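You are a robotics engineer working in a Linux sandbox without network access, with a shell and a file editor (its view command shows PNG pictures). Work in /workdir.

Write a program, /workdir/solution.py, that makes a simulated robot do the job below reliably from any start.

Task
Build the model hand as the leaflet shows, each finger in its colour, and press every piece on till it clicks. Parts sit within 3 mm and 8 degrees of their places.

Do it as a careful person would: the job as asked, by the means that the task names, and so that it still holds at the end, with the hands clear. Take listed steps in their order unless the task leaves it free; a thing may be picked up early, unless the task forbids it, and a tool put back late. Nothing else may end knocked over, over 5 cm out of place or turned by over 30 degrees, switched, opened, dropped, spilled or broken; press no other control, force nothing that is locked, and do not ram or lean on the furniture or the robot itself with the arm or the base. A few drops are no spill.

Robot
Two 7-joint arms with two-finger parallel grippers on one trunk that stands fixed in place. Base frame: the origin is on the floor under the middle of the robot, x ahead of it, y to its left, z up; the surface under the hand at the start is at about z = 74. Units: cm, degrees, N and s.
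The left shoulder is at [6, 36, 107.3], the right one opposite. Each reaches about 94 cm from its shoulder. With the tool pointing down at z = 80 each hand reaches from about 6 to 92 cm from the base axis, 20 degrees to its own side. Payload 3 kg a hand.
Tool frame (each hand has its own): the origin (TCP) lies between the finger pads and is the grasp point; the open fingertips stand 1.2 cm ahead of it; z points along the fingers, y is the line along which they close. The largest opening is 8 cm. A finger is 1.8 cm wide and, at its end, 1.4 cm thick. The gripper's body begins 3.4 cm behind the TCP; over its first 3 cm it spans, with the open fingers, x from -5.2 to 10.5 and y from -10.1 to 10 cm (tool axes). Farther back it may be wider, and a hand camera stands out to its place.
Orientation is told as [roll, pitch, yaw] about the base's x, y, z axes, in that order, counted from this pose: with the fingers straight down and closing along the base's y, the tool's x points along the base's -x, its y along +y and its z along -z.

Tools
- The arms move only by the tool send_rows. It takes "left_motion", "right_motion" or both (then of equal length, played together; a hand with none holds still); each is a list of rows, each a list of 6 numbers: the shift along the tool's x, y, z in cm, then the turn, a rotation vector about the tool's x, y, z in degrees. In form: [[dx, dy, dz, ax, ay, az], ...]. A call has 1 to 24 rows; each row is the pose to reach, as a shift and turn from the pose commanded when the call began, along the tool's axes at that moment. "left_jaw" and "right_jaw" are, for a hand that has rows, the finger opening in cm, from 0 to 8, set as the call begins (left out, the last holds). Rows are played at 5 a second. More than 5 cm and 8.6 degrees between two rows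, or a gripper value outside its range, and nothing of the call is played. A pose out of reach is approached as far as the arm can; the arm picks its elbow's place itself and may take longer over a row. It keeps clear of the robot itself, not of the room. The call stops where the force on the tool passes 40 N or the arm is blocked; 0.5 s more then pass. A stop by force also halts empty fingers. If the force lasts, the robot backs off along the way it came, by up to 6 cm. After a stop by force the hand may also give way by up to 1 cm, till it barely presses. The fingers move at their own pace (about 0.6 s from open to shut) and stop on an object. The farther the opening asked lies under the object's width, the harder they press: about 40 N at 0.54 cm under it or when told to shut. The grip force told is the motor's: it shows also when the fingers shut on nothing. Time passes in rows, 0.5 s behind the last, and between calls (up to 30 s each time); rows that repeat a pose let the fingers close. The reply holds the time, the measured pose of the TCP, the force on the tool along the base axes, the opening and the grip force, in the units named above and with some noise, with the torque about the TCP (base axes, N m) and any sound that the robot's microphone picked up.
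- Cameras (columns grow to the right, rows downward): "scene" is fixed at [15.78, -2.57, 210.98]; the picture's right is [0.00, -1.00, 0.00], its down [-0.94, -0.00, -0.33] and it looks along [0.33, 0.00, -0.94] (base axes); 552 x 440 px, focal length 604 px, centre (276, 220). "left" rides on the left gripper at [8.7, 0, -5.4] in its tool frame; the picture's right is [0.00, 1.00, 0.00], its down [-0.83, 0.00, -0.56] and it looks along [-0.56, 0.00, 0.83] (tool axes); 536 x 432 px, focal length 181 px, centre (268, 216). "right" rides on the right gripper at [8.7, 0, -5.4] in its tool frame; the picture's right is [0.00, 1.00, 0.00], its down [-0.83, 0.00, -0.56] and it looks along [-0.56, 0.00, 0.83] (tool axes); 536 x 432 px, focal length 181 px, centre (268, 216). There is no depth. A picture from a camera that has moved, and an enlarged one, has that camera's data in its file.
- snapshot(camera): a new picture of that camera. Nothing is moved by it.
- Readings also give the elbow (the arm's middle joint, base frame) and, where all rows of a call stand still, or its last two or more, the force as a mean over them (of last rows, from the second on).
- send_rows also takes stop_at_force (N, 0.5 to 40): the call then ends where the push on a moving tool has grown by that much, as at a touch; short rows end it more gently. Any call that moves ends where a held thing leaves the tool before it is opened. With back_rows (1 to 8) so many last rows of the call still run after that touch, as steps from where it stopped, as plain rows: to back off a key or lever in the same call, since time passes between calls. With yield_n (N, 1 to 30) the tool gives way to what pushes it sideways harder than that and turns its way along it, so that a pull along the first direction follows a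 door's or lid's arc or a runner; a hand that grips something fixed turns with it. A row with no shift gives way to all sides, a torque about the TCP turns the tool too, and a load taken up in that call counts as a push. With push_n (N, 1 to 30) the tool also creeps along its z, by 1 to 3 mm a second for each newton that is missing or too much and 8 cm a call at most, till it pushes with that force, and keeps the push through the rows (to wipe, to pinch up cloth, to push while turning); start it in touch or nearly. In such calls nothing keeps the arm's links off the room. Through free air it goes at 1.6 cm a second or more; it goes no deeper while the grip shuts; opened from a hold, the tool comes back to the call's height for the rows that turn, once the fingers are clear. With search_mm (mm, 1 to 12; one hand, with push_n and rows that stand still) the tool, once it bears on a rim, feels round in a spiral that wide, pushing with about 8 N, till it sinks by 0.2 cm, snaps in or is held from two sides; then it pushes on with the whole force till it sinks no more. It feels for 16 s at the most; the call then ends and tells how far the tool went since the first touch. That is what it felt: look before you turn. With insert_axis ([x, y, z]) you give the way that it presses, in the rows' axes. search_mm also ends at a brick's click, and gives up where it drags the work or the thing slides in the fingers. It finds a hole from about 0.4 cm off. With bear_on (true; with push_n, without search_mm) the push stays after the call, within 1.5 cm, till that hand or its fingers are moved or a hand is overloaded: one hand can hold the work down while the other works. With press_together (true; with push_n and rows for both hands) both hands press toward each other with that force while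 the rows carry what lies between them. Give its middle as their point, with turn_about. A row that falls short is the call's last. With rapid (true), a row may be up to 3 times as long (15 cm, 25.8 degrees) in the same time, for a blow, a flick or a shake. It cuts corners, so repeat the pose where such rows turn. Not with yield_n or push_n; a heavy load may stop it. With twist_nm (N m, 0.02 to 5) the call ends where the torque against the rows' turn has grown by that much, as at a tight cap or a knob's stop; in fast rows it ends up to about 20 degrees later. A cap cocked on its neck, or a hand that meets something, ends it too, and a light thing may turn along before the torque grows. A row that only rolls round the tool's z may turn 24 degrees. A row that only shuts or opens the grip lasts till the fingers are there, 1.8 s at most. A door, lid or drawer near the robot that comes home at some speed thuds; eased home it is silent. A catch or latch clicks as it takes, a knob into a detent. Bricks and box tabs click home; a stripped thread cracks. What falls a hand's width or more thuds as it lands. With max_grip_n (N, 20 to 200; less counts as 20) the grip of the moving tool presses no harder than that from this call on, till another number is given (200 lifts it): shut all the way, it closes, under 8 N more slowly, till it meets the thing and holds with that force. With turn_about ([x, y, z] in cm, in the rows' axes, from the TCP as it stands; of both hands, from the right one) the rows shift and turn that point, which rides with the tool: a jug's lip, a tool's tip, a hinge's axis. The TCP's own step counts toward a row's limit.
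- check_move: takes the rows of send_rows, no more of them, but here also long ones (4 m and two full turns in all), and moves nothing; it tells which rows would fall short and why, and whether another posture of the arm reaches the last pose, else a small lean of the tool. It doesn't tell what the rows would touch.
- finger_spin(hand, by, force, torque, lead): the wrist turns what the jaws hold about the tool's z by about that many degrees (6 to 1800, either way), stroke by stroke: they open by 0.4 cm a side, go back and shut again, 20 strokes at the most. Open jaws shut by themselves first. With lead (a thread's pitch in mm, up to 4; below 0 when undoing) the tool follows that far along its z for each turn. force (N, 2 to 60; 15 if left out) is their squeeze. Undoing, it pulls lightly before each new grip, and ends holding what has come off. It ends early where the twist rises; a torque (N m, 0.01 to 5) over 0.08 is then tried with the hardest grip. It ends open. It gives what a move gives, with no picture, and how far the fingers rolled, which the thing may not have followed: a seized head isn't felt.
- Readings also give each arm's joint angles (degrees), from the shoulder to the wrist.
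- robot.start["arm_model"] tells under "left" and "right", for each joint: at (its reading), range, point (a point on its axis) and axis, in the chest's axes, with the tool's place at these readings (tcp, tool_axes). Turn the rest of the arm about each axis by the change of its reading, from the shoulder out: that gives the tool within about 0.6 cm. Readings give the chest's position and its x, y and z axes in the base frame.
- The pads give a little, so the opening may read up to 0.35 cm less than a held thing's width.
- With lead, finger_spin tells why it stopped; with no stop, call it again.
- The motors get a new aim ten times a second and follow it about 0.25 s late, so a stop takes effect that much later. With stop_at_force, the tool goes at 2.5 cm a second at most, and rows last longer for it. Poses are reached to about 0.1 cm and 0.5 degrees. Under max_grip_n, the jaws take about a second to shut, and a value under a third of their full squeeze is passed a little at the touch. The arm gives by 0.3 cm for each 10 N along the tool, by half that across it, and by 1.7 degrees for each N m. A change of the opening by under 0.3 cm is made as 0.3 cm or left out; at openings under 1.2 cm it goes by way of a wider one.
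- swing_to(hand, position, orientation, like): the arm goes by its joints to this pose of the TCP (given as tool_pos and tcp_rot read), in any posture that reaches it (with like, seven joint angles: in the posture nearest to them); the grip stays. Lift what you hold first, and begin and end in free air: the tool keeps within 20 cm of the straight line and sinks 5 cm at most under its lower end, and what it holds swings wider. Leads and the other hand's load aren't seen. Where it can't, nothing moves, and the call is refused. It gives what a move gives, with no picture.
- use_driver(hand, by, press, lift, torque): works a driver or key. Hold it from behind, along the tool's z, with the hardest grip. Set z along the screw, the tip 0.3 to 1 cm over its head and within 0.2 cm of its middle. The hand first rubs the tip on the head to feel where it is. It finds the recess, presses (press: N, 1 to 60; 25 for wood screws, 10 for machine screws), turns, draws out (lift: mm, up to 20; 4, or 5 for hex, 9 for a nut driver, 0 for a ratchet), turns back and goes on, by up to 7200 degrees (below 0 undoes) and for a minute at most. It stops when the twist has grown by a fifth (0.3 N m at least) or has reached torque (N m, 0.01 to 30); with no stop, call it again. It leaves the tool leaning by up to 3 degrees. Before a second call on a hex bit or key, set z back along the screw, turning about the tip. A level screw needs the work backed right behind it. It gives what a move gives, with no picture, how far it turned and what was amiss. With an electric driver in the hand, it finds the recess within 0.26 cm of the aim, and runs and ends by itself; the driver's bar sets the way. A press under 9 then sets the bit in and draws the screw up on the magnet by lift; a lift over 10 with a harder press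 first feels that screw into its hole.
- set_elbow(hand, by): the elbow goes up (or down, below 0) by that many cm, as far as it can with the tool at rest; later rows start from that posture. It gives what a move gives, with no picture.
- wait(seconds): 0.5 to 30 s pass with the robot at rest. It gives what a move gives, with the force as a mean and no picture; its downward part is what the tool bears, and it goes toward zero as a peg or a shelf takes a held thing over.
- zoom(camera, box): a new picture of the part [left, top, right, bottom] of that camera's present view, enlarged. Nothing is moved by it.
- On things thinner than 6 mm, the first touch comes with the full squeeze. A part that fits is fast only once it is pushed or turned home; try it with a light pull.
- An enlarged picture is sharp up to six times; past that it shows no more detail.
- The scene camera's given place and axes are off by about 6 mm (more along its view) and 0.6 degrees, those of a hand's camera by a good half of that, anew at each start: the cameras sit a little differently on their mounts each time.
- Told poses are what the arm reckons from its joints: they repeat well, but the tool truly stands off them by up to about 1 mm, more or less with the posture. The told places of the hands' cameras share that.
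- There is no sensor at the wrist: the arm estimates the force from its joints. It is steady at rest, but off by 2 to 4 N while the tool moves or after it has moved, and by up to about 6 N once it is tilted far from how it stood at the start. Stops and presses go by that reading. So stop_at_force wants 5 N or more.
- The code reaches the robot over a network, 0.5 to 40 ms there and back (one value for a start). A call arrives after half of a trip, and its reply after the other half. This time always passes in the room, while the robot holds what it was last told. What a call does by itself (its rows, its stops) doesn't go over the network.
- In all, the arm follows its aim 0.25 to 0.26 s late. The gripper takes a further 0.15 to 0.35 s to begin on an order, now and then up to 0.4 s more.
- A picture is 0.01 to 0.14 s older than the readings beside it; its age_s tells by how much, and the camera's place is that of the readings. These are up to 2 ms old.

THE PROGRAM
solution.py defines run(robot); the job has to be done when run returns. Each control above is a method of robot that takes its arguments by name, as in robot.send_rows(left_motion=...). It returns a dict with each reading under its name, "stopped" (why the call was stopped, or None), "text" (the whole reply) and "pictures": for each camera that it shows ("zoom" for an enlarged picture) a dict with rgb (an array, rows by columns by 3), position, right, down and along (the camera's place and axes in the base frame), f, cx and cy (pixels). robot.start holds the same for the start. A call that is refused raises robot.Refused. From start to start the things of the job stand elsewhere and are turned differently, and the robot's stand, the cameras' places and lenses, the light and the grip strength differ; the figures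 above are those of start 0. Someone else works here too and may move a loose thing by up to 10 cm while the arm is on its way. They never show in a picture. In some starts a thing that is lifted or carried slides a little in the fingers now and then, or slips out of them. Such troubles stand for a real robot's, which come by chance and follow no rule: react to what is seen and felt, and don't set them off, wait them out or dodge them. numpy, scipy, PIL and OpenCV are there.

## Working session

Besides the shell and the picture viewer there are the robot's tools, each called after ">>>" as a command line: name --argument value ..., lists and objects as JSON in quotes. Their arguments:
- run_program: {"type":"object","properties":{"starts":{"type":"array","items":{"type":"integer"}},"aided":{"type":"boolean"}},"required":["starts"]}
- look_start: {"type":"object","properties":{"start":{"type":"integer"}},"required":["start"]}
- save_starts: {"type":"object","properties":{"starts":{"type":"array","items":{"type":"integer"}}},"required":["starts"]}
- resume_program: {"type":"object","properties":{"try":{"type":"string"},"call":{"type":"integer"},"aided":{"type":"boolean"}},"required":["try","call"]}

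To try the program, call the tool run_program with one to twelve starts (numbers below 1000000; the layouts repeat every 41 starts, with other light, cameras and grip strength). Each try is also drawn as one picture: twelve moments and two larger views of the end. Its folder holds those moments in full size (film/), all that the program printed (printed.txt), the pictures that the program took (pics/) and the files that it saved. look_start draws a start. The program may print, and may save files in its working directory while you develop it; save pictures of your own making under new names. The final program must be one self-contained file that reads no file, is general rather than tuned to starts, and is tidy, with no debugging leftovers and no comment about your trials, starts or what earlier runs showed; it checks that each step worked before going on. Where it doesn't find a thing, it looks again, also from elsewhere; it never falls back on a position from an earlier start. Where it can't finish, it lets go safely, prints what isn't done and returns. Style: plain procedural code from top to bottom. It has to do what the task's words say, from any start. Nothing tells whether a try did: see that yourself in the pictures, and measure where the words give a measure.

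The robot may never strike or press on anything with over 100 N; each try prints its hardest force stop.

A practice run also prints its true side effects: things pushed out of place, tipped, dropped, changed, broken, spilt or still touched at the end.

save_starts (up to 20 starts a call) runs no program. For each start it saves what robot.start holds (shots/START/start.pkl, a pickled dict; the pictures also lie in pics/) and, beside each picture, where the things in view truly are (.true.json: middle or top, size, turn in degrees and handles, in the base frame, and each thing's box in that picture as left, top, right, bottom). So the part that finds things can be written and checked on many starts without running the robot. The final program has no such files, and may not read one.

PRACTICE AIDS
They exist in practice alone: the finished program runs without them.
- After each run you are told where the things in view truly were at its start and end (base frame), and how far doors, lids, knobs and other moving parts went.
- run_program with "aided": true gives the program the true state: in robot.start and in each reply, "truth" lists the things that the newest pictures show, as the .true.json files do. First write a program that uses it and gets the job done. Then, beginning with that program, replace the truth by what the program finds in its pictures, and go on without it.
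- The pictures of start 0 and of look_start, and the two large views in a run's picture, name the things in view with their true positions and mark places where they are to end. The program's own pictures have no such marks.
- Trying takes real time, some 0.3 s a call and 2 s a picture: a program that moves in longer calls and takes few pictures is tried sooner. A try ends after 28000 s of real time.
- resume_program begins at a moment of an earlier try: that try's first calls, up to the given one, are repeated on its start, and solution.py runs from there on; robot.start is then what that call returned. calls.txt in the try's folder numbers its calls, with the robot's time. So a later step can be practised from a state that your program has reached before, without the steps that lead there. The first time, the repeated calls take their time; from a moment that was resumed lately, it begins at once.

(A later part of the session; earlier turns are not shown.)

>>> save_starts --starts '[100,101,102,103,104,105,106,107,108,109,110,111,113,114,115,116,117,119,120,121]'

```text
shots/100: start.pkl, pics/000_scene.true.json, pics/000_right.true.json, pics/000_left.true.json
shots/101: start.pkl, pics/000_scene.true.json, pics/000_right.true.json, pics/000_left.true.json
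shots/102: start.pkl, pics/000_scene.true.json, pics/000_right.true.json, pics/000_left.true.json
shots/103: start.pkl, pics/000_scene.true.json, pics/000_right.true.json, pics/000_left.true.json
shots/104: start.pkl, pics/000_scene.true.json, pics/000_right.true.json, pics/000_left.true.json
shots/105: start.pkl, pics/000_scene.true.json, pics/000_right.true.json, pics/000_left.true.json
shots/106: start.pkl, pics/000_scene.true.json, pics/000_right.true.json, pics/000_left.true.json
shots/107: start.pkl, pics/000_scene.true.json, pics/000_right.true.json, pics/000_left.true.json
shots/108: start.pkl, pics/000_scene.true.json, pics/000_right.true.json, pics/000_left.true.json
shots/109: start.pkl, pics/000_scene.true.json, pics/000_right.true.json, pics/000_left.true.json
shots/110: start.pkl, pics/000_scene.true.json, pics/000_right.true.json, pics/000_left.true.json
shots/111: start.pkl, pics/000_scene.true.json, pics/000_right.true.json, pics/000_left.true.json
shots/113: start.pkl, pics/000_scene.true.json, pics/000_right.true.json, pics/000_left.true.json
shots/114: start.pkl, pics/000_scene.true.json, pics/000_right.true.json, pics/000_left.true.json
shots/115: start.pkl, pics/000_scene.true.json, pics/000_right.true.json, pics/000_left.true.json
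shots/116: start.pkl, pics/000_scene.true.json, pics/000_right.true.json, pics/000_left.true.json
shots/117: start.pkl, pics/000_scene.true.json, pics/000_right.true.json, pics/000_left.true.json
shots/119: start.pkl, pics/000_scene.true.json, pics/000_right.true.json, pics/000_left.true.json
shots/120: start.pkl, pics/000_scene.true.json, pics/000_right.true.json, pics/000_left.true.json
shots/121: start.pkl, pics/000_scene.true.json, pics/000_right.true.json, pics/000_left.true.json
```

```bash
cd /workdir; ls; wc -l dev/*.py; cat dev/build.py; cat tmp/ed.py
```

```text
dev
pics
runs
scenes
shots
solution.py
start0
tmp
    17 dev/build.py
    86 dev/debug.py
    76 dev/lib.py
   191 dev/p1_models.py
   212 dev/p2_see.py
   278 dev/p3_find.py
   422 dev/p4_plan.py
   212 dev/p5_move.py
   235 dev/p6_look.py
   368 dev/p7_job.py
  2097 total
"""build.py final | build.py [LAST=n] [PATIENCE=n] [resume=path/to/cNN.pkl]"""
import glob,sys,re,pickle,zlib,base64
src=''.join(open(f).read() for f in sorted(glob.glob('/workdir/dev/p[0-9]_*.py')))
if sys.argv[1:]==['final']:
    src=''.join(l for l in src.splitlines(True) if not l.rstrip().endswith('# dbg'))
else:
    opt={'LAST':'17','PATIENCE':'99','RESUME':'None'}
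    for a in sys.argv[1:]:
        k,v=a.split('=')
        if k=='resume':
            c=pickle.load(open(v,'rb'))
            for h in ('left','right'): c[0][h]['first']['rgb']=c[0][h]['first']['rgb']*0
            opt['RESUME']=repr(base64.b64encode(zlib.compress(pickle.dumps(c))).decode()); print('resume at call',c[2])
        else: opt[k]=v
    dbg=open('/workdir/dev/debug.py').read().replace('exec(OPTIONS)','\n'.join(f'{k} = {v}' for k,v in opt.items()))
    src=src+'\n\n'+dbg
open('/workdir/solution.py','w').write(src); compile(src,'s','exec'); print(len(src.splitlines()),'lines')
def rep(f,a,b):
    f='/workdir/dev/'+[x for x in __import__('os').listdir('/workdir/dev') if x.startswith(f)][0]
    s=open(f).read(); assert s.count(a)==1,(f,s.count(a),a); open(f,'w').write(s.replace(a,b))
def cut(f,a,b,new):
    """replace from the start of a up to the start of b"""
    f='/workdir/dev/'+[x for x in __import__('os').listdir('/workdir/dev') if x.startswith(f)][0]
    s=open(f).read(); i=s.index(a); j=s.index(b,i+1) if b else len(s); open(f,'w').write(s[:i]+new+s[j:])
```

```bash
cd /workdir; cat dev/p1_models.py
```

```text
"""Builds the model hand: palm on the stand, then thumb, knuckles, middle joints and tips.

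Units are cm and degrees. A pose is a 4 x 4 matrix, a shape a list of convex
parts (arrays of corners), and a cloud an array of points on surfaces.
"""
import itertools

import cv2
import numpy as np
from scipy import ndimage
from scipy.optimize import linear_sum_assignment
from scipy.spatial import ConvexHull, cKDTree
from scipy.spatial.distance import cdist
from scipy.spatial.transform import Rotation

# ---------------------------------------------------------------- the kit

TABLE = 74.0
SIDE = {'left': 1, 'right': -1}
OTHER = {'left': 'right', 'right': 'left'}

# (colour, kind): radius, length of the body, radius of the peg on top; in the leaflet's order.
PIECES = {
    ('red', 'knuckle'): (1.10, 3.0, 0.375), ('red', 'tip'): (1.00, 3.0, 0),
    ('orange', 'knuckle'): (0.98, 3.6, 0.375), ('yellow', 'knuckle'): (0.98, 4.0, 0.375),
    ('green', 'knuckle'): (0.98, 3.7, 0.375), ('blue', 'knuckle'): (0.93, 3.0, 0.375),
    ('orange', 'middle'): (0.90, 2.3, 0.3), ('yellow', 'middle'): (0.90, 2.6, 0.3),
    ('green', 'middle'): (0.90, 2.4, 0.3), ('blue', 'middle'): (0.85, 2.0, 0.3),
    ('orange', 'tip'): (0.83, 2.4, 0), ('yellow', 'tip'): (0.83, 2.5, 0),
    ('green', 'tip'): (0.83, 2.4, 0), ('blue', 'tip'): (0.78, 2.2, 0),
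}
FINGERS = ('orange', 'yellow', 'green', 'blue')
PEG = 0.9
# The palm's frame: origin under the wrist, x from the thumb to the little finger, z up.
PALM_PEGS = {'red': (-6.8, 3.6), 'orange': (-3.45, 8.3), 'yellow': (-1.15, 8.6),
             'green': (1.15, 8.3), 'blue': (3.45, 7.6)}
PALM_FACES = [
    [(-2.4, 0), (2.45, 0), (3.9, 1.8), (4.25, 2.55), (4.6, 7.6), (-4.6, 7.6), (-4.6, 0.75)],
    [(-4.5, 0.7), (-7.7, 2.5), (-7.9, 2.75), (-8.0, 3.6), (-4.5, 3.6)],
    [(-5.4, 3.55), (-4.6, 4.6), (-4.0, 4.6), (-4.0, 3.55)],
    [(-4.6, 7.0), (-4.6, 8.3), (2.3, 8.3), (2.3, 7.0)],
    [(-2.3, 8.0), (-2.3, 8.6), (0, 8.6), (0, 8.0)],
]
PALM_MIDDLE = np.array([-0.7, 0, 4.5])
STUMP_TOP = 6.2


# ---------------------------------------------------------------- poses and shapes

def rating(pair):
    """Fits and plans come as (rating, result), rated by a fit's quality or a plan's effort."""
    return pair[0]


def unit(v):
    return np.asarray(v, float) / np.linalg.norm(v)


def heading(v):
    return np.degrees(np.arctan2(v[1], v[0]))


def wrap(angle):
    return (angle + 180) % 360 - 180


def shift(x=0.0, y=0.0, z=0.0):
    T = np.eye(4)
    T[:3, 3] = x, y, z
    return T


def turn(x=0.0, y=0.0, z=0.0):
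    """The pose that turns by this rotation vector."""
    T = np.eye(4)
    T[:3, :3] = cv2.Rodrigues(np.radians([x, y, z], dtype=float))[0]
    return T


def turn_of(T):
    return Rotation.from_matrix(T[:3, :3]).as_rotvec(degrees=True)


def turning(a, b):
    """The smallest turn that takes the direction a to b."""
    return turn(*Rotation.align_vectors(b, a)[0].as_rotvec(degrees=True))


def apart(a, b):
    """The distance and the angle between two poses."""
    return np.linalg.norm(a[:3, 3] - b[:3, 3]), np.linalg.norm(turn_of(np.linalg.inv(a) @ b))


def apply(T, points):
    return np.asarray(points) @ T[:3, :3].T + T[:3, 3]


def placed(T, shape):
    return [apply(T, part) for part in shape]


def lowest(T, parts):
    return apply(T, np.vstack(parts))[:, 2].min()


def raised(T, by):
    return shift(z=by) @ T


DOWN = turn(y=180)


def tool_pose(point, yaw, pitch=0.0):
    """Fingers closing level; with pitch > 0 they point along yaw, the camera underneath."""
    return shift(*point) @ turn(z=yaw) @ turn(y=-pitch) @ DOWN


def box(x0, x1, y0, y1, z0, z1):
    return np.array([(x, y, z) for x in (x0, x1) for y in (y0, y1) for z in (z0, z1)], float)


def turned(profile, x=0.0, y=0.0):
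    """A round convex part with an upright axis, from its (height, radius) profile."""
    a = np.radians(np.arange(0, 360, 18))
    return np.vstack([np.c_[x + r * np.cos(a), y + r * np.sin(a), z + 0 * a] for z, r in profile])


def peg(x, z, radius, length=PEG):
    return turned([(z - 0.3, radius), (z + length - 0.1, radius), (z + length, radius - 0.1)], x)


def piece_shape(radius, length, peg_radius):
    """A finger piece, its socket at the origin and its axis along z."""
    foot = [(0, 0.87 * radius), (0.2, radius)]
    if not peg_radius:
        dome = [(length - radius + radius * np.sin(a), radius * np.cos(a)) for a in np.radians(range(0, 91, 15))]
        return [turned(foot + dome)]
    waist = length / 2
    return [turned(foot + [(waist + 0.05, 0.9 * radius)]),
            turned([(waist - 0.05, 0.9 * radius), (length - 0.4, radius), (length, 0.85 * radius)]),
            peg(0, length, peg_radius)]


SHAPES = {name: piece_shape(*sizes) for name, sizes in PIECES.items()}
SHAPES['palm'] = ([np.array([(x, y, z) for x, z in face for y in (-1.2, 1.2)]) for face in PALM_FACES]
                  + [peg(x, z, 0.45) for x, z in PALM_PEGS.values()])
# The stand has the palm's axes: the thick peg is on the thumb's side, at -x.
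STAND_BASE = [box(-7, 7, -5, 5, 0, 2)]
STUMP = [np.vstack([turned([(2, 1)]) * (3.0, 2.1, 1), turned([(STUMP_TOP, 1)]) * (2.4, 1.5, 1)]),
         peg(-1, STUMP_TOP, 0.6, 1.4), peg(1, STUMP_TOP, 0.4, 1.4)]
SHAPES['stand'] = STAND_BASE + STUMP
# What else stands on the table: two dowel boards, the palm's rack and the leaflet on its easel.
for name, half, pins in (('long board', 10.5, (-7.5, -2.5, 2.5, 7.5)), ('short board', 8.0, (-5, 0, 5))):
    SHAPES[name] = [box(-half, half, -5.25, 5.25, 0, 0.9)]
    SHAPES[name] += [peg(x, 0.9, 0.3) + (0, y, 0) for x in pins for y in (-2.8, 2.8)]
SHAPES['rack'] = [box(-4.8, 4.8, -3.5, 3.5, 0, 0.8), box(-4.5, 4.5, 1.3, 2.1, 0, 3.2),
                  box(-4.5, 4.5, -2.1, -1.3, 0, 3.2)]
SHAPES['leaflet'] = [np.vstack([box(0, 19, -21, 21, 0, 0), box(12.5, 15.5, -21, 21, 27, 27)])]


def label(name):
    return name if isinstance(name, str) else ' '.join(name)


def places(stand):
    """Where each part belongs with the stand at this pose."""
    found = {'stand': stand, 'palm': stand @ shift(z=STUMP_TOP)}
    tops = {colour: found['palm'] @ shift(x, 0, z) for colour, (x, z) in PALM_PEGS.items()}
    for name, (_, length, _) in PIECES.items():
        found[name] = tops[name[0]]
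        tops[name[0]] = found[name] @ shift(z=length)
    return found


SHAPES['model'] = [part for name, T in places(np.eye(4)).items() for part in placed(T, SHAPES[name])]


def finger_shape(gap, sweep=0.0):
    """Both fingers in the tool frame; sweep adds the room that each crosses as it shuts."""
    inner, outer = gap / 2 - sweep, gap / 2
    finger = np.vstack([box(-0.9, 0.9, inner, outer + 1.4, 1.2, 1.2), box(-1.05, 1.05, inner, outer + 2.6, -3.4, -3.4)])
    return [finger, finger * (1, -1, 1)]


GRIPPER_BODY = [box(-1.9, 1.9, -10.1, 10.1, -9.5, -3.4), box(-5.2, -1.9, -1.6, 1.6, -8.5, -5.0),
                box(7.5, 11.0, -1.8, 1.8, -8.7, -5.1), box(1.9, 9.0, -1.2, 1.2, -10.5, -7.0),
                box(-4.4, 4.4, -4.4, 4.4, -16.0, -10.5)]
# The dark pads at the widest opening, and the camera's nominal mount, in the tool frame.
PAD = np.array([(0.74, 5.0, 1.08), (0.71, 4, 1.11), (-0.56, 4, 1.12), (-0.85, 4, 0.59), (-0.85, 4, -0.55),
                (-0.86, 4.85, -0.55), (0.74, 5.0, -0.49)])
MOUNT = shift(8.651, 0, -5.323) @ turn(y=-34.22) @ turn(z=90)
```

```bash
cd /workdir; cat dev/p4_plan.py
```

```text
# ---------------------------------------------------------------- reach and room

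# The arm: from each joint's frame to the next, the joints' ranges, and the part of these that plans keep to.
LINKS = [shift(), turn(x=-90), shift(y=-31.6) @ turn(x=90), shift(8.25) @ turn(x=90),
         shift(-8.25, 38.4) @ turn(x=-90), turn(x=90) @ turn(z=180), shift(8.8) @ turn(x=90) @ turn(z=180)]
RANGES = np.array([(-164, 164), (-99, 99), (-164, 164), (6, 174), (-164, 164), (-33, 179), (-209, 119)])
EASY = np.array([(-60, 90), (-93, 93), (-70, 70), (12, 168), (-135, 135), (-10, 173), (-197, 107)])
# Postures, all but the last joint, with the tool upright over the arm's own side of the table: low and high.
HOMES = [(5, 10, 0, 135, 0, 35), (5, -10, 0, 130, 0, 60)]
NEVER = (np.inf, None)
REGRIP = 200


def spare_of(joints, ranges):
    return np.minimum(joints - ranges[:, 0], ranges[:, 1] - joints).min(-1)


def strain_of(joints):
    """How awkward a posture is: twisted, stretched, folded, with the elbow far out, or near the end of a range."""
    elbow_out = -31.6 * np.sin(np.radians(joints[..., :2])).prod(-1)
    return (abs(joints - (15, 0, 0, 0, 0, 0, 0)) @ (0.2, 0, 0.4, 0, 0.1, 0, 0) + 3 * np.maximum(0, elbow_out - 6)
            + 4 * np.maximum(0, abs(joints[..., 3] - 102) - 47) + 4 * np.maximum(0, 16 - spare_of(joints, EASY)))


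def forward(arm, joints):
    """The tool's pose at these joint angles, and each joint's place and axis."""
    T, points, axes = shift(*arm['shoulder']), [], []
    side = arm['side']
    for link, angle, sign in zip(LINKS, joints, -np.array([side, -1, side, 1, side, 1, side])):
        T = T @ link @ turn(z=sign * angle)
        points.append(T[:3, 3])
        axes.append(sign * T[:3, 2])
    return T @ shift(z=20.7), np.array(points), np.array(axes)


def track(arm, joints, poses):
    """The postures that rows through these poses lead to, as the arm moves its joints the least.
    They end where it can't follow."""
    postures, least = [], min(3, spare_of(joints, RANGES) - 0.5)
    for goal in poses:
        for share in (0.3, 0.5, 1, 1):
            T, points, axes = forward(arm, joints)
            J = np.c_[np.cross(axes, T[:3, 3] - points) / 100, axes]
            error = np.r_[np.degrees(goal - T)[:3, 3] / 100, turn_of(goal @ np.linalg.inv(T))]
            joints = joints + share * J @ np.linalg.solve(J.T @ J + 1e-5 * np.eye(6), error)
        if spare_of(joints, RANGES) < least or np.linalg.norm(error) > 0.5:
            break
        postures.append(joints)
    return postures


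def posture(arm, T):
    """The arm's easiest posture for this tool pose: (strain, joint angles)."""
    mirror = -arm['side']
    q7 = mirror * np.radians(np.arange(*EASY[6], 3))[:, None]
    z6 = T[:3, 2]
    x6 = np.cos(q7) * T[:3, 0] - np.sin(q7) * T[:3, 1]
    y6 = np.sin(q7) * T[:3, 0] + np.cos(q7) * T[:3, 1]
    span = T[:3, 3] - 20.7 * z6 + 8.8 * x6 - arm['shoulder']
    found = []
    with np.errstate(invalid='ignore'):
        bend = ((span ** 2).sum(1, keepdims=True) - 32.66 ** 2 - 39.276 ** 2) / (2 * 32.66 * 39.276)
        q4 = np.radians(26.76) + np.arccos(bend)
        across = 8.25 * np.cos(q4) - 31.6 * np.sin(q4) - 8.25
        along = 8.25 * np.sin(q4) + 31.6 * np.cos(q4) + 38.4
        a, b = span @ z6[:, None], -(span * x6).sum(1, keepdims=True)
        for branch in (1, -1):
            q6 = (np.arctan2(b, a) + branch * np.arccos(along / np.hypot(a, b)) + np.pi / 2) % (2 * np.pi) - np.pi / 2
            z4 = np.cos(q6) * z6 - np.sin(q6) * x6
            x4 = (span - along * z4) / across
            y4 = np.cross(z4, x4)
            q5 = np.arctan2(-(y6 * x4).sum(1), (y6 * y4).sum(1))
            z3, x3 = np.cos(q4) * z4 - np.sin(q4) * x4, np.sin(q4) * z4 + np.cos(q4) * x4
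            for lean in (1, -1):
                q1, q3 = np.arctan2(lean * z3[:, 1], lean * z3[:, 0]), np.arctan2(lean * y4[:, 2], -lean * x3[:, 2])
                q2 = lean * np.arccos(z3[:, 2])
                found.append(np.c_[mirror * q1, q2, mirror * q3, q4, mirror * q5, q6, mirror * q7])
        found = np.degrees(np.vstack(found))
        found = found[spare_of(found, EASY) > 0]
    return (strain_of(found).min(), found[strain_of(found).argmin()]) if len(found) else NEVER


def limbs_at(arm, joints):
    """The middles of balls that cover the elbow, the wrist and the forearm, which bulges to one side of the wrist."""
    T, points, axes = forward(arm, joints)
    forearm = np.linspace(points[3], points[4], 9)
    bulge = forearm[4:] - arm['side'] * np.outer((2.5, 4.5, 6, 7, 7.5), axes[5])
    elbow = [points[3] + 4 * axes[3], points[3] - 4 * axes[3]]
    return np.vstack([forearm, bulge, *elbow, apply(T, [(0, 0, -23.5), (0, 0, -19)])])


def surface(parts, step):
    """Points spread over the faces of these convex parts."""
    points = []
    for part in parts:
        for a, b, c in part[ConvexHull(part).simplices]:
            count = int(max(map(np.linalg.norm, (b - a, c - b, a - c))) / step * 1.5) + 1
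            i, j = np.tril_indices(count + 1)
            points.append(a + np.outer(i / count, b - a) + np.outer(j / count, c - b))
    points = np.vstack(parts + points)
    return points[np.unique(np.rint(points / step), axis=0, return_index=True)[1]]


def solids(parts):
    """Each convex part as its corners and the planes of its faces."""
    return [(part, np.unique(ConvexHull(part).equations.round(4), axis=0)) for part in parts]


CLOUDS = {name: surface(parts, 0.25 if name in PIECES else 1.5 if name == 'leaflet' else 0.4)
          for name, parts in SHAPES.items()}
GRIPPER_CLOUD = surface(GRIPPER_BODY + finger_shape(8), 1.0)
BODY = solids(GRIPPER_BODY)
BALL = 6 * Rotation.create_group('I').apply(unit((1, 2, 3)))


def rest_pose(hand):
    return tool_pose((54, 34 * SIDE[hand], 107), -110 * SIDE[hand])


def camera_at(eye, yaw, slant):
    """The tool pose that has the camera at eye, looking along yaw and by slant off straight down."""
    return tool_pose(eye, yaw, slant - 34.2) @ shift(*-MOUNT[:3, 3])


def gripper_cloud(T, name=None, grip=None):
    """Points on a gripper at this pose and on what it holds."""
    return np.vstack([apply(T, GRIPPER_CLOUD)] + ([apply(T @ grip, CLOUDS[name])] if name else []))


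def obstacles(job, hand, without=()):
    """Points on the things that this hand must keep off, and on the other hand at rest."""
    cloud = np.vstack([apply(T, CLOUDS[name]) for name, T in job['things'].items() if name not in without]
                      + [gripper_cloud(rest_pose(OTHER[hand]))])
    return cloud[cloud[:, 2] > TABLE + 0.1]


def clearance(cloud, T, bodies, enough=3.0):
    """The least distance from the points to these solids at the pose T."""
    corners = apply(T, np.vstack([part for part, _ in bodies]))
    near = cloud[cloud[:, 2] > corners[:, 2].min() - enough]
    near = near[((near > corners.min(0) - enough) & (near < corners.max(0) + enough)).all(1)]
    local = (near - T[:3, 3]) @ T[:3, :3]
    for part, faces in bodies:
        close = local[((local > part.min(0) - enough) & (local < part.max(0) + enough)).all(1)]
        enough = (close @ faces[:, :3].T + faces[:, 3]).max(1).min(initial=enough)
    return enough


def limb_room(job, hand, joints, cloud):
    """The room round the arm in this posture, less what its rough shape may be off by.
    It also keeps out of the other arm's resting place."""
    limbs = limbs_at(job[hand], joints)
    high = cloud[cloud[:, 2] > limbs[:, 2].min() - 11][::5]
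    return min(cdist(high, limbs).min(initial=np.inf), limbs[:, 2].min() - TABLE,
               job['edges']['left'] - limbs[:, 1].max() - 1,
               cdist(job[OTHER[hand]]['resting'], limbs).min() - 6) - 7.5


def body_room(job, T, cloud):
    """The room round the gripper's body."""
    corners = apply(T, np.vstack(GRIPPER_BODY))
    return min(clearance(cloud, T, BODY) - 0.4, corners[:, 2].min() - TABLE - 0.4,
               job['edges']['left'] - corners[:, 1].max() - 2)


def effort(job, hand, T, cloud, fingers, beat=np.inf):
    """The arm's strain at this tool pose plus a charge for little room; inf if it can't be done or can't beat that."""
    strain, joints = posture(job[hand], T)
    if strain >= beat or posture(job[hand], raised(T, 5))[1] is None:
        return np.inf
    tips = lowest(T, [part for part, _ in fingers])
    room = min(clearance(cloud[cloud[:, 2] > tips - 0.08], T, fingers, 1.0), body_room(job, T, cloud),
               limb_room(job, hand, joints, cloud))
    return strain + 150 * max(0, 1 - room / 0.8) ** 2 + 300 * (room < 0.05) if room > -0.15 else np.inf


# ---------------------------------------------------------------- choosing grips

# Charges for a grip on a piece: by its angle off square, the tool's pitch, and how far it is off the best spot.
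SKEWS = {0: 0, 15: 38, 30: 75, 45: 450, 60: 400, 75: 110, 90: 80}
PITCHES = {-45: 0, -35: 4, -24: 8, 0: 18, 20: 26, -52: 400, -40: 400, -30: 400, -12: 400}
ASIDES = {0: 0, -0.5: 35, 0.5: 35, -1: 400, 1: 400}


def seatable(name, grip, leeway=0.0):
    """Whether a part held in this pose (in the tool frame) can be pressed home; leeway (cm) widens the limits."""
    tcp = np.linalg.inv(grip)[:3, 3]
    lean = np.degrees(np.arccos(np.clip(-grip[2, 2], -1, 1))) - 50 * leeway
    if name == 'palm':
        return abs(grip[1, 1]) > 0.98 and lean < 32 and abs(tcp[0]) < 1.8 + 3 * leeway and tcp[2] > 4.5
    return (abs(grip[1, 2]) < 0.1 and lean < 72 and 0.9 - leeway < tcp[2] < PIECES[name][1] + 0.3 + leeway
            and np.hypot(*tcp[:2]) < 1.25 + leeway)


def plan_watch(job, hand, name, T):
    """Where this hand's camera looks along the closing line of the other, as that seats a part at the pose T.
    Gives (effort, pose)."""
    point = apply(places(job['site'])[name], (0, 0, 2.3))
    eye = point + 27 * T[:3, 1] * np.sign(T[1, 1]) * SIDE[hand] + 4 * T[:3, 2] * (1, 1, 0)
    eye[2] += 4 if name in PIECES else 16
    poses = {off: camera_at(eye, heading(point - eye) + off, 62 if abs(off) <= 12 else 76)
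             for off in range(-36, 37, 12)}
    return min(((1.5 * abs(off) + posture(job[hand], pose)[0], pose) for off, pose in poses.items()), key=rating)


def plan_seat(job, hand, name, grip, like=None):
    """The easiest tool pose, if possible like a given one, that has the held part in its place: (effort, pose)."""
    if not seatable(name, grip, 0.2):
        return NEVER
    model = places(job['site'])
    earlier = dict(itertools.takewhile(lambda part: part[0] != name, model.items()))
    cloud = obstacles(with_things(job, earlier), hand, [name, 'model'])
    cloud = cloud[cloud[:, 2] > TABLE + 2.5]
    width = 2.4 if name == 'palm' else 1.85 * PIECES[name][0]
    fingers = solids(finger_shape(width + 1.3, 0.65))
    best = NEVER
    spin = heading((np.linalg.inv(grip))[:3, 1]) - 90
    for yaw in [spin] if name == 'palm' else sorted(range(-180, 180, 6), key=lambda yaw: abs(wrap(2 * yaw))):
        T = model[name] @ turn(z=yaw - spin) @ np.linalg.inv(grip)
        charge = abs(wrap(2 * (yaw - spin * (name == 'palm')))) / 4 if like is None else 4 * apart(T, like)[1]
        cost = charge + effort(job, hand, T, cloud, fingers, best[0] - charge)
        if cost < best[0]:
            best = min(best, (cost + max(0, plan_watch(job, OTHER[hand], name, T)[0] - 40), T), key=rating)
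    return best


def from_above(point, yaw, pitch):
    """Tool poses with the pads' middle over this point and the fingertips just above the table or a board.
    Each comes with the depth of its bite."""
    T = tool_pose(point, yaw, pitch) @ shift(z=-0.3)
    T = raised(T, TABLE + 0.15 - lowest(T, finger_shape(0)))
    bites = {level: point[2] - TABLE - level for level in (0, 0.9, 1.8, 3.2)}
    return [(raised(T, level), bite) for level, bite in bites.items() if 0.55 < bite < 2.1]


def piece_grips(name, pose, most):
    """Ways to take a piece, across it, askew or by its ends: (charge, tool pose), with charges up to the most."""
    _, length, peg_radius = PIECES[name]
    standing = pose[2, 2] > 0.9
    for way, pitch, aside in itertools.product(range(0, 360, 15), PITCHES, ASIDES):
        askew, yaw = 0 if standing else abs(wrap(2 * way)) // 2, heading(pose[:3, 2]) + way
        charge = SKEWS[askew] + PITCHES[pitch] + ASIDES[aside]
        if charge < most and (askew < 45 or abs(aside) < 1):
            overall = length + PEG * bool(peg_radius) * (askew > 45)
            centre = np.clip(length - PEG, 1.4, 2.2) if askew == 0 else overall / 2
            for T, bite in from_above(apply(pose, (0, 0, centre)) + apply(turn(z=yaw), (aside, 0, 0)), yaw, pitch):
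                yield charge + 80 * max(0, 0.75 - bite), T
                if charge + 400 < most:
                    yield charge + 400, raised(T, bite - 0.55)


def palm_grips(pose):
    """Ways to take the palm: by its faces if it stands, by the thumb if it lies."""
    if pose[2, 2] > 0.7:
        spots = [(0, 6.7), (-1.5, 6.7), (1.5, 6.7), (0, 7.2), (-3.6, 6.7), (3.6, 6.2)]
        for (x, z), yaw, pitch in itertools.product(spots, (0, 180), range(-60, 61, 15)):
            for askew in (0, -15, 15, -30, 30) if abs(x) > 3 else (0,):
                charge = 10 * abs(x) + abs(pitch) / 2 + 30 * abs(z - 6.7) + 5 * abs(askew)
                yield charge, pose @ tool_pose((x, 0, z), yaw + askew, pitch)
    else:
        along = heading(pose[:3, :3] @ (np.cos(np.radians(25)), 0, -np.sin(np.radians(25))))
        for yaw in (along, along + 180):
            for pitch, out in itertools.product((0, 20, -20, -35, -45), (0, 0.35)):
                for T, bite in from_above(apply(pose, (-7.25 - out, 0, 3.4)), yaw, pitch):
                    yield abs(pitch) / 2 + 60 * out + 100 * max(0, 1.1 - bite), T


def stand_grips(pose):
    for yaw in (0, 180):
        for pitch in (0, -15, 15, -30):
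            yield abs(pitch), pose @ tool_pose((0, 0, 5.2), yaw, pitch)


def plan_grip(job, name, hands, most=400):
    """The best way to take a part, among those charged less than the most: (effort, {hand, tool, opening, width}).
    A grip from which it can't be seated is charged for the second one that it takes."""
    pose = job['things'][name]
    own = apply(pose, CLOUDS[name])
    ways = piece_grips(name, pose, most) if name in PIECES else {'stand': stand_grips, 'palm': palm_grips}[name](pose)
    ways = [(charge, name == 'stand' or seatable(name, np.linalg.inv(T) @ pose), T) for charge, T in ways]
    ways = sorted(((charge + REGRIP * (not direct), direct, T) for charge, direct, T in ways), key=rating)
    best = NEVER
    hands = [hand for hand in hands if SIDE[hand] * pose[1, 3] > -18]
    for hand in sorted(hands, key=lambda hand: -SIDE[hand] * pose[1, 3]):
        others = obstacles(job, hand, [name])
        for charge, direct, T in ways:
            if charge >= min(most, best[0] - 10):
                break
            charge += 150 * sum(hand == tried['hand'] and np.all(np.less(apart(T, tried['tool']), (1.2, 20)))
                                for tried in job['failed'])
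            local = apply(np.linalg.inv(T), own)
            between = (abs(local[:, 0]) < 1.2) & (abs(local[:, 1]) < 3) & (local[:, 2] < 1.3)
            width = np.ptp(local[between, 1])
            centre = local[between, 1].min() + width / 2
            T = T @ shift(y=centre)
            beside = own[abs(local[:, 1] - centre) > width / 2 + 0.4]
            for spare in (0.7, 0.35) if clearance(own, T, BODY) > 0.4 else ():
                fingers = solids(finger_shape(width + 2 * spare, spare))
                cost = charge + 120 * (0.7 - spare) + effort(job, hand, T, others, fingers, best[0] - charge)
                if cost < best[0] and clearance(beside, T, fingers) > 0.08:
                    if direct and name != 'stand':
                        seating = plan_seat(job, hand, name, np.linalg.inv(T) @ pose)[0]
                        cost += np.interp(seating, (40, 90, 140), (0, 50, REGRIP + 20))
                    if cost < best[0]:
                        best = cost, {'hand': hand, 'tool': T, 'opening': width + 2 * spare, 'width': width}
    return best


def with_things(job, things):
    """The job as it would be with these things at these poses."""
    return dict(job, things={**job['things'], **things})


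def plan_site(job, hand, grip):
    """Where to build: near the robot, the thumb toward it, as far from other things as can be: (effort, pose)."""
    cloud = obstacles(job, hand, ['stand'])
    fixed = obstacles(job, hand, ['stand', *PIECES])
    base, fingers = solids(STAND_BASE), solids(finger_shape(5))
    loose = np.array([middle(name, T)[:2] for name, T in job['things'].items() if name in PIECES or name == 'palm'])
    best = NEVER
    for x, y in np.mgrid[39:53, -10:11:2].reshape(2, -1).T:
        site = shift(x, y, TABLE)
        beyond = np.linalg.norm(np.maximum(abs(loose - (x, y)) - (7, 5), 0), axis=1)
        cost = 3 * abs(x - 48) + 2 * abs(y) + (np.maximum(0, 10 - beyond) ** 2).sum()
        cost += 200 * (clearance(cloud, site, base) < 1)
        if cost < best[0] and x - 9 > job['edges']['near'] and clearance(fixed, site, base) > 1:
            best = min(best, (cost + effort(job, hand, site @ np.linalg.inv(grip), fixed, fingers), site), key=rating)
    return best


def plan_aside(job, hand):
    """The tool pose that lays the held part on a free spot from which it is easily taken again: (effort, pose)."""
    name, grip = job[hand]['load'], job[hand]['grip']
    up = grip[:3, 2]
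    if name == 'palm' and abs(grip[1, 1]) < 0.7:
        up = -np.sign(grip[2, 1]) * grip[:3, 1]
    elif name in PIECES and up[2] > -0.85:
        up = apply(turn(y=-np.clip(np.degrees(np.arctan(up[2] / (up[0] + 1e-9))), -20, 45)), (0, 0, -1))
    level = turning(up, (0, 0, 1))
    level = turn(z=-heading((level @ grip)[:3, 2 if name in PIECES else 0])) @ level
    level = shift(*-middle(name, level @ grip)[:2]) @ level
    level = raised(level, TABLE - min(lowest(level @ grip, SHAPES[name]), lowest(level, finger_shape(0)) - 0.1))
    future = with_things(job, {'model': job['site']})
    cloud, fingers = obstacles(future, hand), solids(finger_shape(job[hand]['gap'] + 1.4))
    spots = np.mgrid[job['edges']['near'] + 9:72:3, 2:42:3].reshape(2, -1).T * (1, SIDE[hand])
    room = cKDTree(cloud[cloud[:, 2] < TABLE + 25, :2]).query(spots)[0] - (3 if name in PIECES else 7)
    cramped = np.maximum(0, 45 - np.linalg.norm(spots - job[hand]['shoulder'][:2], axis=1))
    charges = 10 * np.maximum(0, 6 - room) + 4 * cramped + np.linalg.norm(spots - (56, 20 * SIDE[hand]), axis=1)
    best = NEVER
    for k in [k for k in np.argsort(charges) if room[k] > 0.5][:12]:
        inward = heading(job[hand]['shoulder'][:2] - spots[k])
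        for extra in (0, 35, -35, 70, -70):
            T = shift(*spots[k]) @ turn(z=inward + extra) @ level
            cost = charges[k] + effort(job, hand, T, cloud, fingers, best[0] - charges[k])
            if cost + 10 < best[0]:
                again = plan_grip(with_things(future, {name: T @ grip}), name, [hand], REGRIP)[0]
                best = min(best, (cost + min(again, 500), T), key=rating)
        if best[0] < charges[k] + 80:
            break
    return best


def plan_drag(job, hand):
    """Tool poses, a row apart, in which the shut fingertips slide the lying palm
    round the other things to where it can be gripped."""
    pose, shoulder = job['things']['palm'], job[hand]['shoulder']
    rest_of = {name: T for name, T in job['things'].items() if name != 'palm'}
    blocked = (height_map(rest_of) > TABLE + 0.2) | ~open_table(job['edges'], rest_of['leaflet'])
    blocked = ndimage.binary_dilation(blocked, iterations=4)
    centre, thumb = apply(pose, [PALM_MIDDLE + (0.7, 1.2 * np.sign(pose[2, 1]), 0), (-7, 0, 3)])
    offsets = np.dstack([*np.mgrid[-22:23, -22:23], np.zeros((45, 45))])
    reach, thumb_reach = (np.linalg.norm((offsets + point - shoulder)[..., :2], axis=2) for point in (centre, thumb))
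    toll = 1 + 200 * heights_at(blocked, offsets[:, :, None] + apply(pose, CLOUDS['palm'][::8])).mean(2)
    toll += 99 * (reach > max(82, reach[22, 22] + 0.5))
    costs = np.where(offsets.any(2), np.inf, 0)
    for _ in range(22):
        costs = np.minimum(costs, ndimage.minimum_filter(costs, 3) + toll)
    charges = np.where((offsets % 3).any(2) | (costs < 3), np.inf, costs + 4 * np.maximum(0, thumb_reach - 72))
    goals = [np.unravel_index(k, charges.shape) for k in np.argsort(charges, None)[:8]]
    grips = {cell: plan_grip(with_things(job, {'palm': shift(*offsets[cell]) @ pose}), 'palm', [hand])[0]
             for cell in goals}
    cell = min(goals, key=lambda cell: charges[cell] + min(600, grips[cell]) / 4)
    path = [offsets[cell]]
    while costs[cell]:
        near = np.abs(offsets - path[0]).max(2) == 1
        steps = np.where(near, costs + np.linalg.norm(offsets, axis=2) / 100, np.inf)
        cell = np.unravel_index(np.argmin(steps), costs.shape)
        path.insert(0, offsets[cell])
    cloud, fingers, best = obstacles(job, hand, ['palm']), solids(finger_shape(0)), NEVER
    for inward, extra, pitch in itertools.product((0, 1.5, 2.7), (0, -20, 20), (-15, -30, -45, -55)):
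        spot = centre + inward * unit((shoulder - centre) * (1, 1, 0))
        T = tool_pose(spot, heading(shoulder - centre) + extra, pitch) @ shift(0.9, 0, -1.2)
        cost = 15 * inward + max(effort(job, hand, shift(*offset) @ T, cloud, fingers, best[0])
                                 for offset in path[::3] + path[-1:])
        best = min(best, (cost, [shift(*offset) @ T for offset in path]), key=rating)
    return best[1]


def plan_handover(job, giver):
    """Tool poses in the air for the giver and the taker of the palm, the easiest first."""
    taker, grip = OTHER[giver], job[giver]['grip']
    clouds = {hand: obstacles(job, hand) for hand in SIDE}
    clouds = {hand: cloud[cloud[:, 2] < TABLE + 35] for hand, cloud in clouds.items()}
    flat = turn(x=-90 * np.sign(grip[2, 1])) @ shift(*-PALM_MIDDLE)
    fingers, found = solids(finger_shape(6)), []
    takes = [tool_pose((x, 0, 6.9), yaw, pitch)
             for x, lean in ((0.5, 20), (1.5, 28)) for yaw, pitch in ((180, lean), (0, -lean))]
    takes = [T for T in takes if clearance(gripper_cloud(np.linalg.inv(grip)), T, BODY + fingers) > 0.8][:2]
    for x, y, lean, yaw in itertools.product((50, 60), (-10, 0, 10), (0, 25, 50), range(0, 360, 15)):
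        pose = shift(x, y, 101) @ turn(x=-SIDE[giver] * lean) @ turn(z=yaw) @ flat
        give = pose @ np.linalg.inv(grip)
        give_strain, give_joints = posture(job[giver], give)
        for take in (pose @ T for T in takes if give_strain < 100):
            strain, joints = posture(job[taker], take)
            strain = max(strain, posture(job[taker], take @ shift(z=-7))[0])
            if strain < 100 and cdist(limbs_at(job[taker], joints), limbs_at(job[giver], give_joints)).min() > 20:
                found.append((give_strain + strain, give, take))
    return [(give, take) for _, give, take in sorted(found, key=rating)[:40]
            if effort(job, giver, give, clouds[giver], fingers) < 100
            and effort(job, taker, take, np.vstack([clouds[taker], gripper_cloud(give)]), fingers) < 150]
```

```bash
cd /workdir; cat dev/p5_move.py
```

```text
# ---------------------------------------------------------------- moving

class Trouble(Exception):
    """A step didn't go as it should."""


def note(job, reply):
    """Keeps the readings of a reply."""
    for hand in SIDE:
        arm = job[hand]
        attitude = Rotation.from_euler('xyz', reply[hand + '_tcp_rot'], degrees=True).as_rotvec(degrees=True)
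        arm['tool'] = shift(*(arm['bias'] + reply[hand + '_tool_pos'])) @ turn(*attitude) @ DOWN
        arm['joints'], arm['gap'] = np.array(reply[hand + '_joint angles']), reply[hand + '_finger_gap']
    return reply


def rows_to(start, poses):
    """These poses as rows from the pose start; the turn keeps growing past half a circle."""
    rows = [np.zeros(6)]
    for step in np.linalg.inv(start) @ poses:
        near = turn_of(step)
        far = near - 360 * unit(near + 1e-9)
        rows.append(np.r_[step[:3, 3], min(near, far, key=lambda way: np.linalg.norm(way - rows[-1][3:]))])
    return np.array(rows[1:]).tolist()


def lean_and_yaw(T):
    """A tool's attitude as a yaw of the upright tool followed by a lean (a level rotation vector)."""
    lean = turn_of(turning((0, 0, -1), T[:3, 2]))
    return lean, heading((turn(*-lean) @ T)[:3, 1]) - 90


def between(a, b, about=0.0):
    """Row by row from a to b: straight, leaning evenly, and rolling the way round that is nearest to about."""
    (lean_a, yaw_a), (lean_b, yaw_b) = lean_and_yaw(a), lean_and_yaw(b)
    roll = about + wrap(yaw_b - yaw_a - about)
    count = int(max(apart(a, b)[0] / 4, (np.linalg.norm(lean_b - lean_a) + abs(roll)) / 7.5)) + 1
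    return [shift(*(a[:3, 3] + s * (b[:3, 3] - a[:3, 3])))
            @ turn(*(lean_a + s * (lean_b - lean_a))) @ turn(z=yaw_a + s * roll) @ DOWN
            for s in np.arange(1, count + 1) / count]


def send(job, hand, poses, **options):
    """One call of rows through these poses; notices a load that has gone."""
    arm = job[hand]
    reply = note(job, job['robot'].send_rows(**{hand + '_motion': rows_to(arm['tool'], poses)}, **options))
    log('send', hand, len(poses), options, arm['tool'][:3, 3], 'off', np.array(apart(arm['tool'], poses[-1])), arm['gap'], np.array(arm['joints']).round().astype(int), extra(reply))  # dbg
    if arm['load'] and arm['gap'] < 0.5:
        arm['load'] = None
        raise Trouble('it slipped out of the fingers')
    return reply


def follow(job, hand, poses):
    """Takes the tool through these poses, which are a row apart."""
    for k in range(0, len(poses), 23):
        stretch = poses[k:k + 23]
        reply = send(job, hand, stretch + stretch[-1:])
        distance, angle = apart(job[hand]['tool'], stretch[-1])
        if reply['stopped'] or distance > 1.5 or angle > 3:
            raise Trouble(f"the {hand} hand didn't get there: {reply['stopped'] or 'out of reach'}")


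def move(job, hand, goal):
    follow(job, hand, between(job[hand]['tool'], goal))


def settle(job, hand, goal):
    """Takes out what a move has left between the tool and its goal."""
    for _ in range(2):
        distance, angle = apart(job[hand]['tool'], goal)
        if distance > 0.07 or angle > 0.4:
            move(job, hand, goal)


def feel(job, hand, goal, force):
    """Moves slowly toward the goal till something pushes back; gives how far the tool stayed short."""
    send(job, hand, between(job[hand]['tool'], goal), stop_at_force=force)
    return apart(job[hand]['tool'], goal)[0]


def jaws(job, hand, opening):
    if abs(job[hand]['gap'] - opening) > 0.15:
        send(job, hand, [job[hand]['tool']], **{hand + '_jaw': float(np.clip(opening, 0, 8))})


def rooms_along(job, hand, postures):
    """The room that the arm, the fingers and their load have in each of these postures."""
    arm, other = job[hand], job[OTHER[hand]]
    other_limbs = limbs_at(other, other['joints'])
    cloud = np.vstack([obstacles(job, hand), gripper_cloud(other['tool'], other['load'], other['grip']),
                       *(other_limbs[:, None] + BALL)])
    parts = finger_shape(arm['gap']) + (placed(arm['grip'], SHAPES[arm['load']]) if arm['load'] else [])
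    bodies, tools = solids(parts), [forward(arm, joints)[0] for joints in postures]
    return np.array([min(clearance(cloud, T, bodies), lowest(T, parts) - TABLE,
                         body_room(job, T, cloud), limb_room(job, hand, joints, cloud),
                         cdist(limbs_at(arm, joints), other_limbs).min() - 12.5) for T, joints in zip(tools, postures)])


def route(job, hand, goal, above, slack):
    """Legs of rows to so far above the goal: up, across as low as there is room, and down.
    None if the arm can't go that way, or would arrive with more than this slack of strain over the least."""
    arm, end, cloud = job[hand], raised(goal, above), obstacles(job, hand)
    start, most = arm['tool'], posture(arm, goal)[0] + slack
    short = wrap(lean_and_yaw(goal)[1] - lean_and_yaw(start)[1])
    for roll in (short, short - np.copysign(360, short)):
        ways = [(0, None)]
        for height in np.arange(min(start[2, 3], end[2, 3]), 125, 2.5):
            a, b = (raised(T, max(0, height - T[2, 3])) for T in (start, end))
            up, across, down = between(start, a), between(a, b, roll), between(b, end)
            postures = track(arm, arm['joints'], up + across + down + [goal])
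            if (len(postures) > len(up + across + down) and strain_of(postures[-1]) < most
                    and all(limb_room(job, hand, joints, cloud) > -0.6 for joints in postures[len(up + across):])):
                room = rooms_along(job, hand, postures[len(up) - 1:len(up + across)]).min()
                ways.append((min(2, round(room, 1)), (up, across, down)))
            if ways[-1][0] == 2:
                break
        room, legs = max(ways, key=rating)
        log('route', hand, 'roll', round(roll), 'room', room, 'z', legs and round(legs[1][0][2, 3]), len(ways), postures and postures[-1].round().astype(int) if room < 2 else 'ok')  # dbg
        if legs:
            legs = [leg for leg, origin in zip(legs, [start, legs[0][-1], legs[1][-1]])
                    if len(leg) > 1 or max(apart(origin, leg[0])) > 0.01]
            path = [T for leg in legs for T in leg] + [goal]
            marks = path[::-(len(path) // 24 + 1)][::-1]
            text = job['robot'].check_move(**{hand + '_motion': rows_to(start, marks)})['text']
            if 'every row is in reach' in text:
                return legs
            log('check_move', text)  # dbg
    return None


def way_home(job, hand, T, joints, home):
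    """From the tool pose T in this posture to a home posture, by rows as far as is good and then by the joints:
    (room, the poses from T on, the postures at which the joints take over and end)."""
    arm, home = job[hand], np.r_[home, np.clip(joints[6], *EASY[6])]
    best = -np.inf, None, None
    for rise in (6, 14, 22, 18, 10, 26):
        up = between(T, raised(T, rise))
        poses = [T] + up + between(up[-1], forward(arm, home)[0])
        postures = [joints] + track(arm, joints, poses[1:])
        rooms = rooms_along(job, hand, postures)
        rooms[:len(up)] += np.maximum(0, 2 - rooms[0])
        for k in range(len(postures) - 1, -1, -2):
            room = min(1.5, rooms[:k + 1].min())
            if room > best[0]:
                room = min(room, rooms_along(job, hand, np.linspace(postures[k], home, 12)[1:]).min())
                best = max(best, (room, poses[:k + 1], [postures[k], home]), key=rating)
        if best[0] == 1.5:
            break
    return best


def swing(job, hand, goal, above):
    """Goes by way of a home posture into the posture that suits the goal.
    Gives the leg of rows that remains, or None if there is no room."""
    arm, descent = job[hand], between(goal, raised(goal, above))
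    joints = posture(arm, goal)[1]
    arrival = [] if joints is None else track(arm, joints, descent)
    best = -0.3, None, None
    for home in HOMES:
        if len(arrival) == len(descent) and best[0] < 1.5:
            leaving = way_home(job, hand, arm['tool'], arm['joints'], home)
            coming = way_home(job, hand, descent[-1], arrival[-1], home)
            best = max(best, (min(leaving[0], coming[0]), leaving, coming), key=rating)
    _, leaving, coming = best
    log('swing' if leaving else 'no swing', hand, best[0], leaving and (len(leaving[1]), len(coming[1]), [q.round().astype(int) for q in leaving[2] + coming[2][::-1]]))  # dbg
    if leaving is None:
        return None
    follow(job, hand, leaving[1])
    for joints in leaving[2][1:] + coming[2][::-1]:
        T = forward(arm, joints)[0]
        attitude = Rotation.from_matrix((T @ DOWN)[:3, :3]).as_euler('xyz', degrees=True)
        note(job, job['robot'].swing_to(hand=hand, position=T[:3, 3].tolist(), orientation=attitude.tolist(),
                                        like=joints.tolist()))
        log('swung', joints.round().astype(int), arm['joints'].round().astype(int), np.array(apart(T, arm['tool'])))  # dbg
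    return [coming[1][::-1]]


def travel(job, hand, goal, above=0.0):
    """Takes the tool clear of everything to so far above the goal; where rows won't do, the arm changes its posture."""
    for slack in (80 if job[hand]['load'] else 50, np.inf):
        legs = route(job, hand, goal, above, slack)
        if legs is None:
            legs = swing(job, hand, goal, above)
        if legs is not None:
            for leg in legs:
                follow(job, hand, leg)
            return
    raise Trouble(f'no way there for the {hand} hand')


def draw_in(job, hand):
    """Brings a hand that is far out toward its shoulder, as low over the table as there is room."""
    arm = job[hand]
    span = (arm['shoulder'] - arm['tool'][:3, 3]) * (1, 1, 0)
    beyond = np.linalg.norm(span) - 64
    for height in (0, 3, 6) if beyond > 4 else ():
        start = raised(arm['tool'], height)
        up, across = between(arm['tool'], start), between(start, shift(*(beyond * unit(span))) @ start)
        postures = track(arm, arm['joints'], up + across)[len(up):]
        count = np.argmin([strain_of(joints) - 4 * k for k, joints in enumerate(postures)] or [0]) + 1
        if postures and rooms_along(job, hand, postures[:count]).min() > 0.8:
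            follow(job, hand, up + across[:count])
            return


def rest(job, hand):
    """Takes a hand out of the way."""
    if apart(job[hand]['tool'], rest_pose(hand))[0] > 2:
        travel(job, hand, rest_pose(hand))
```

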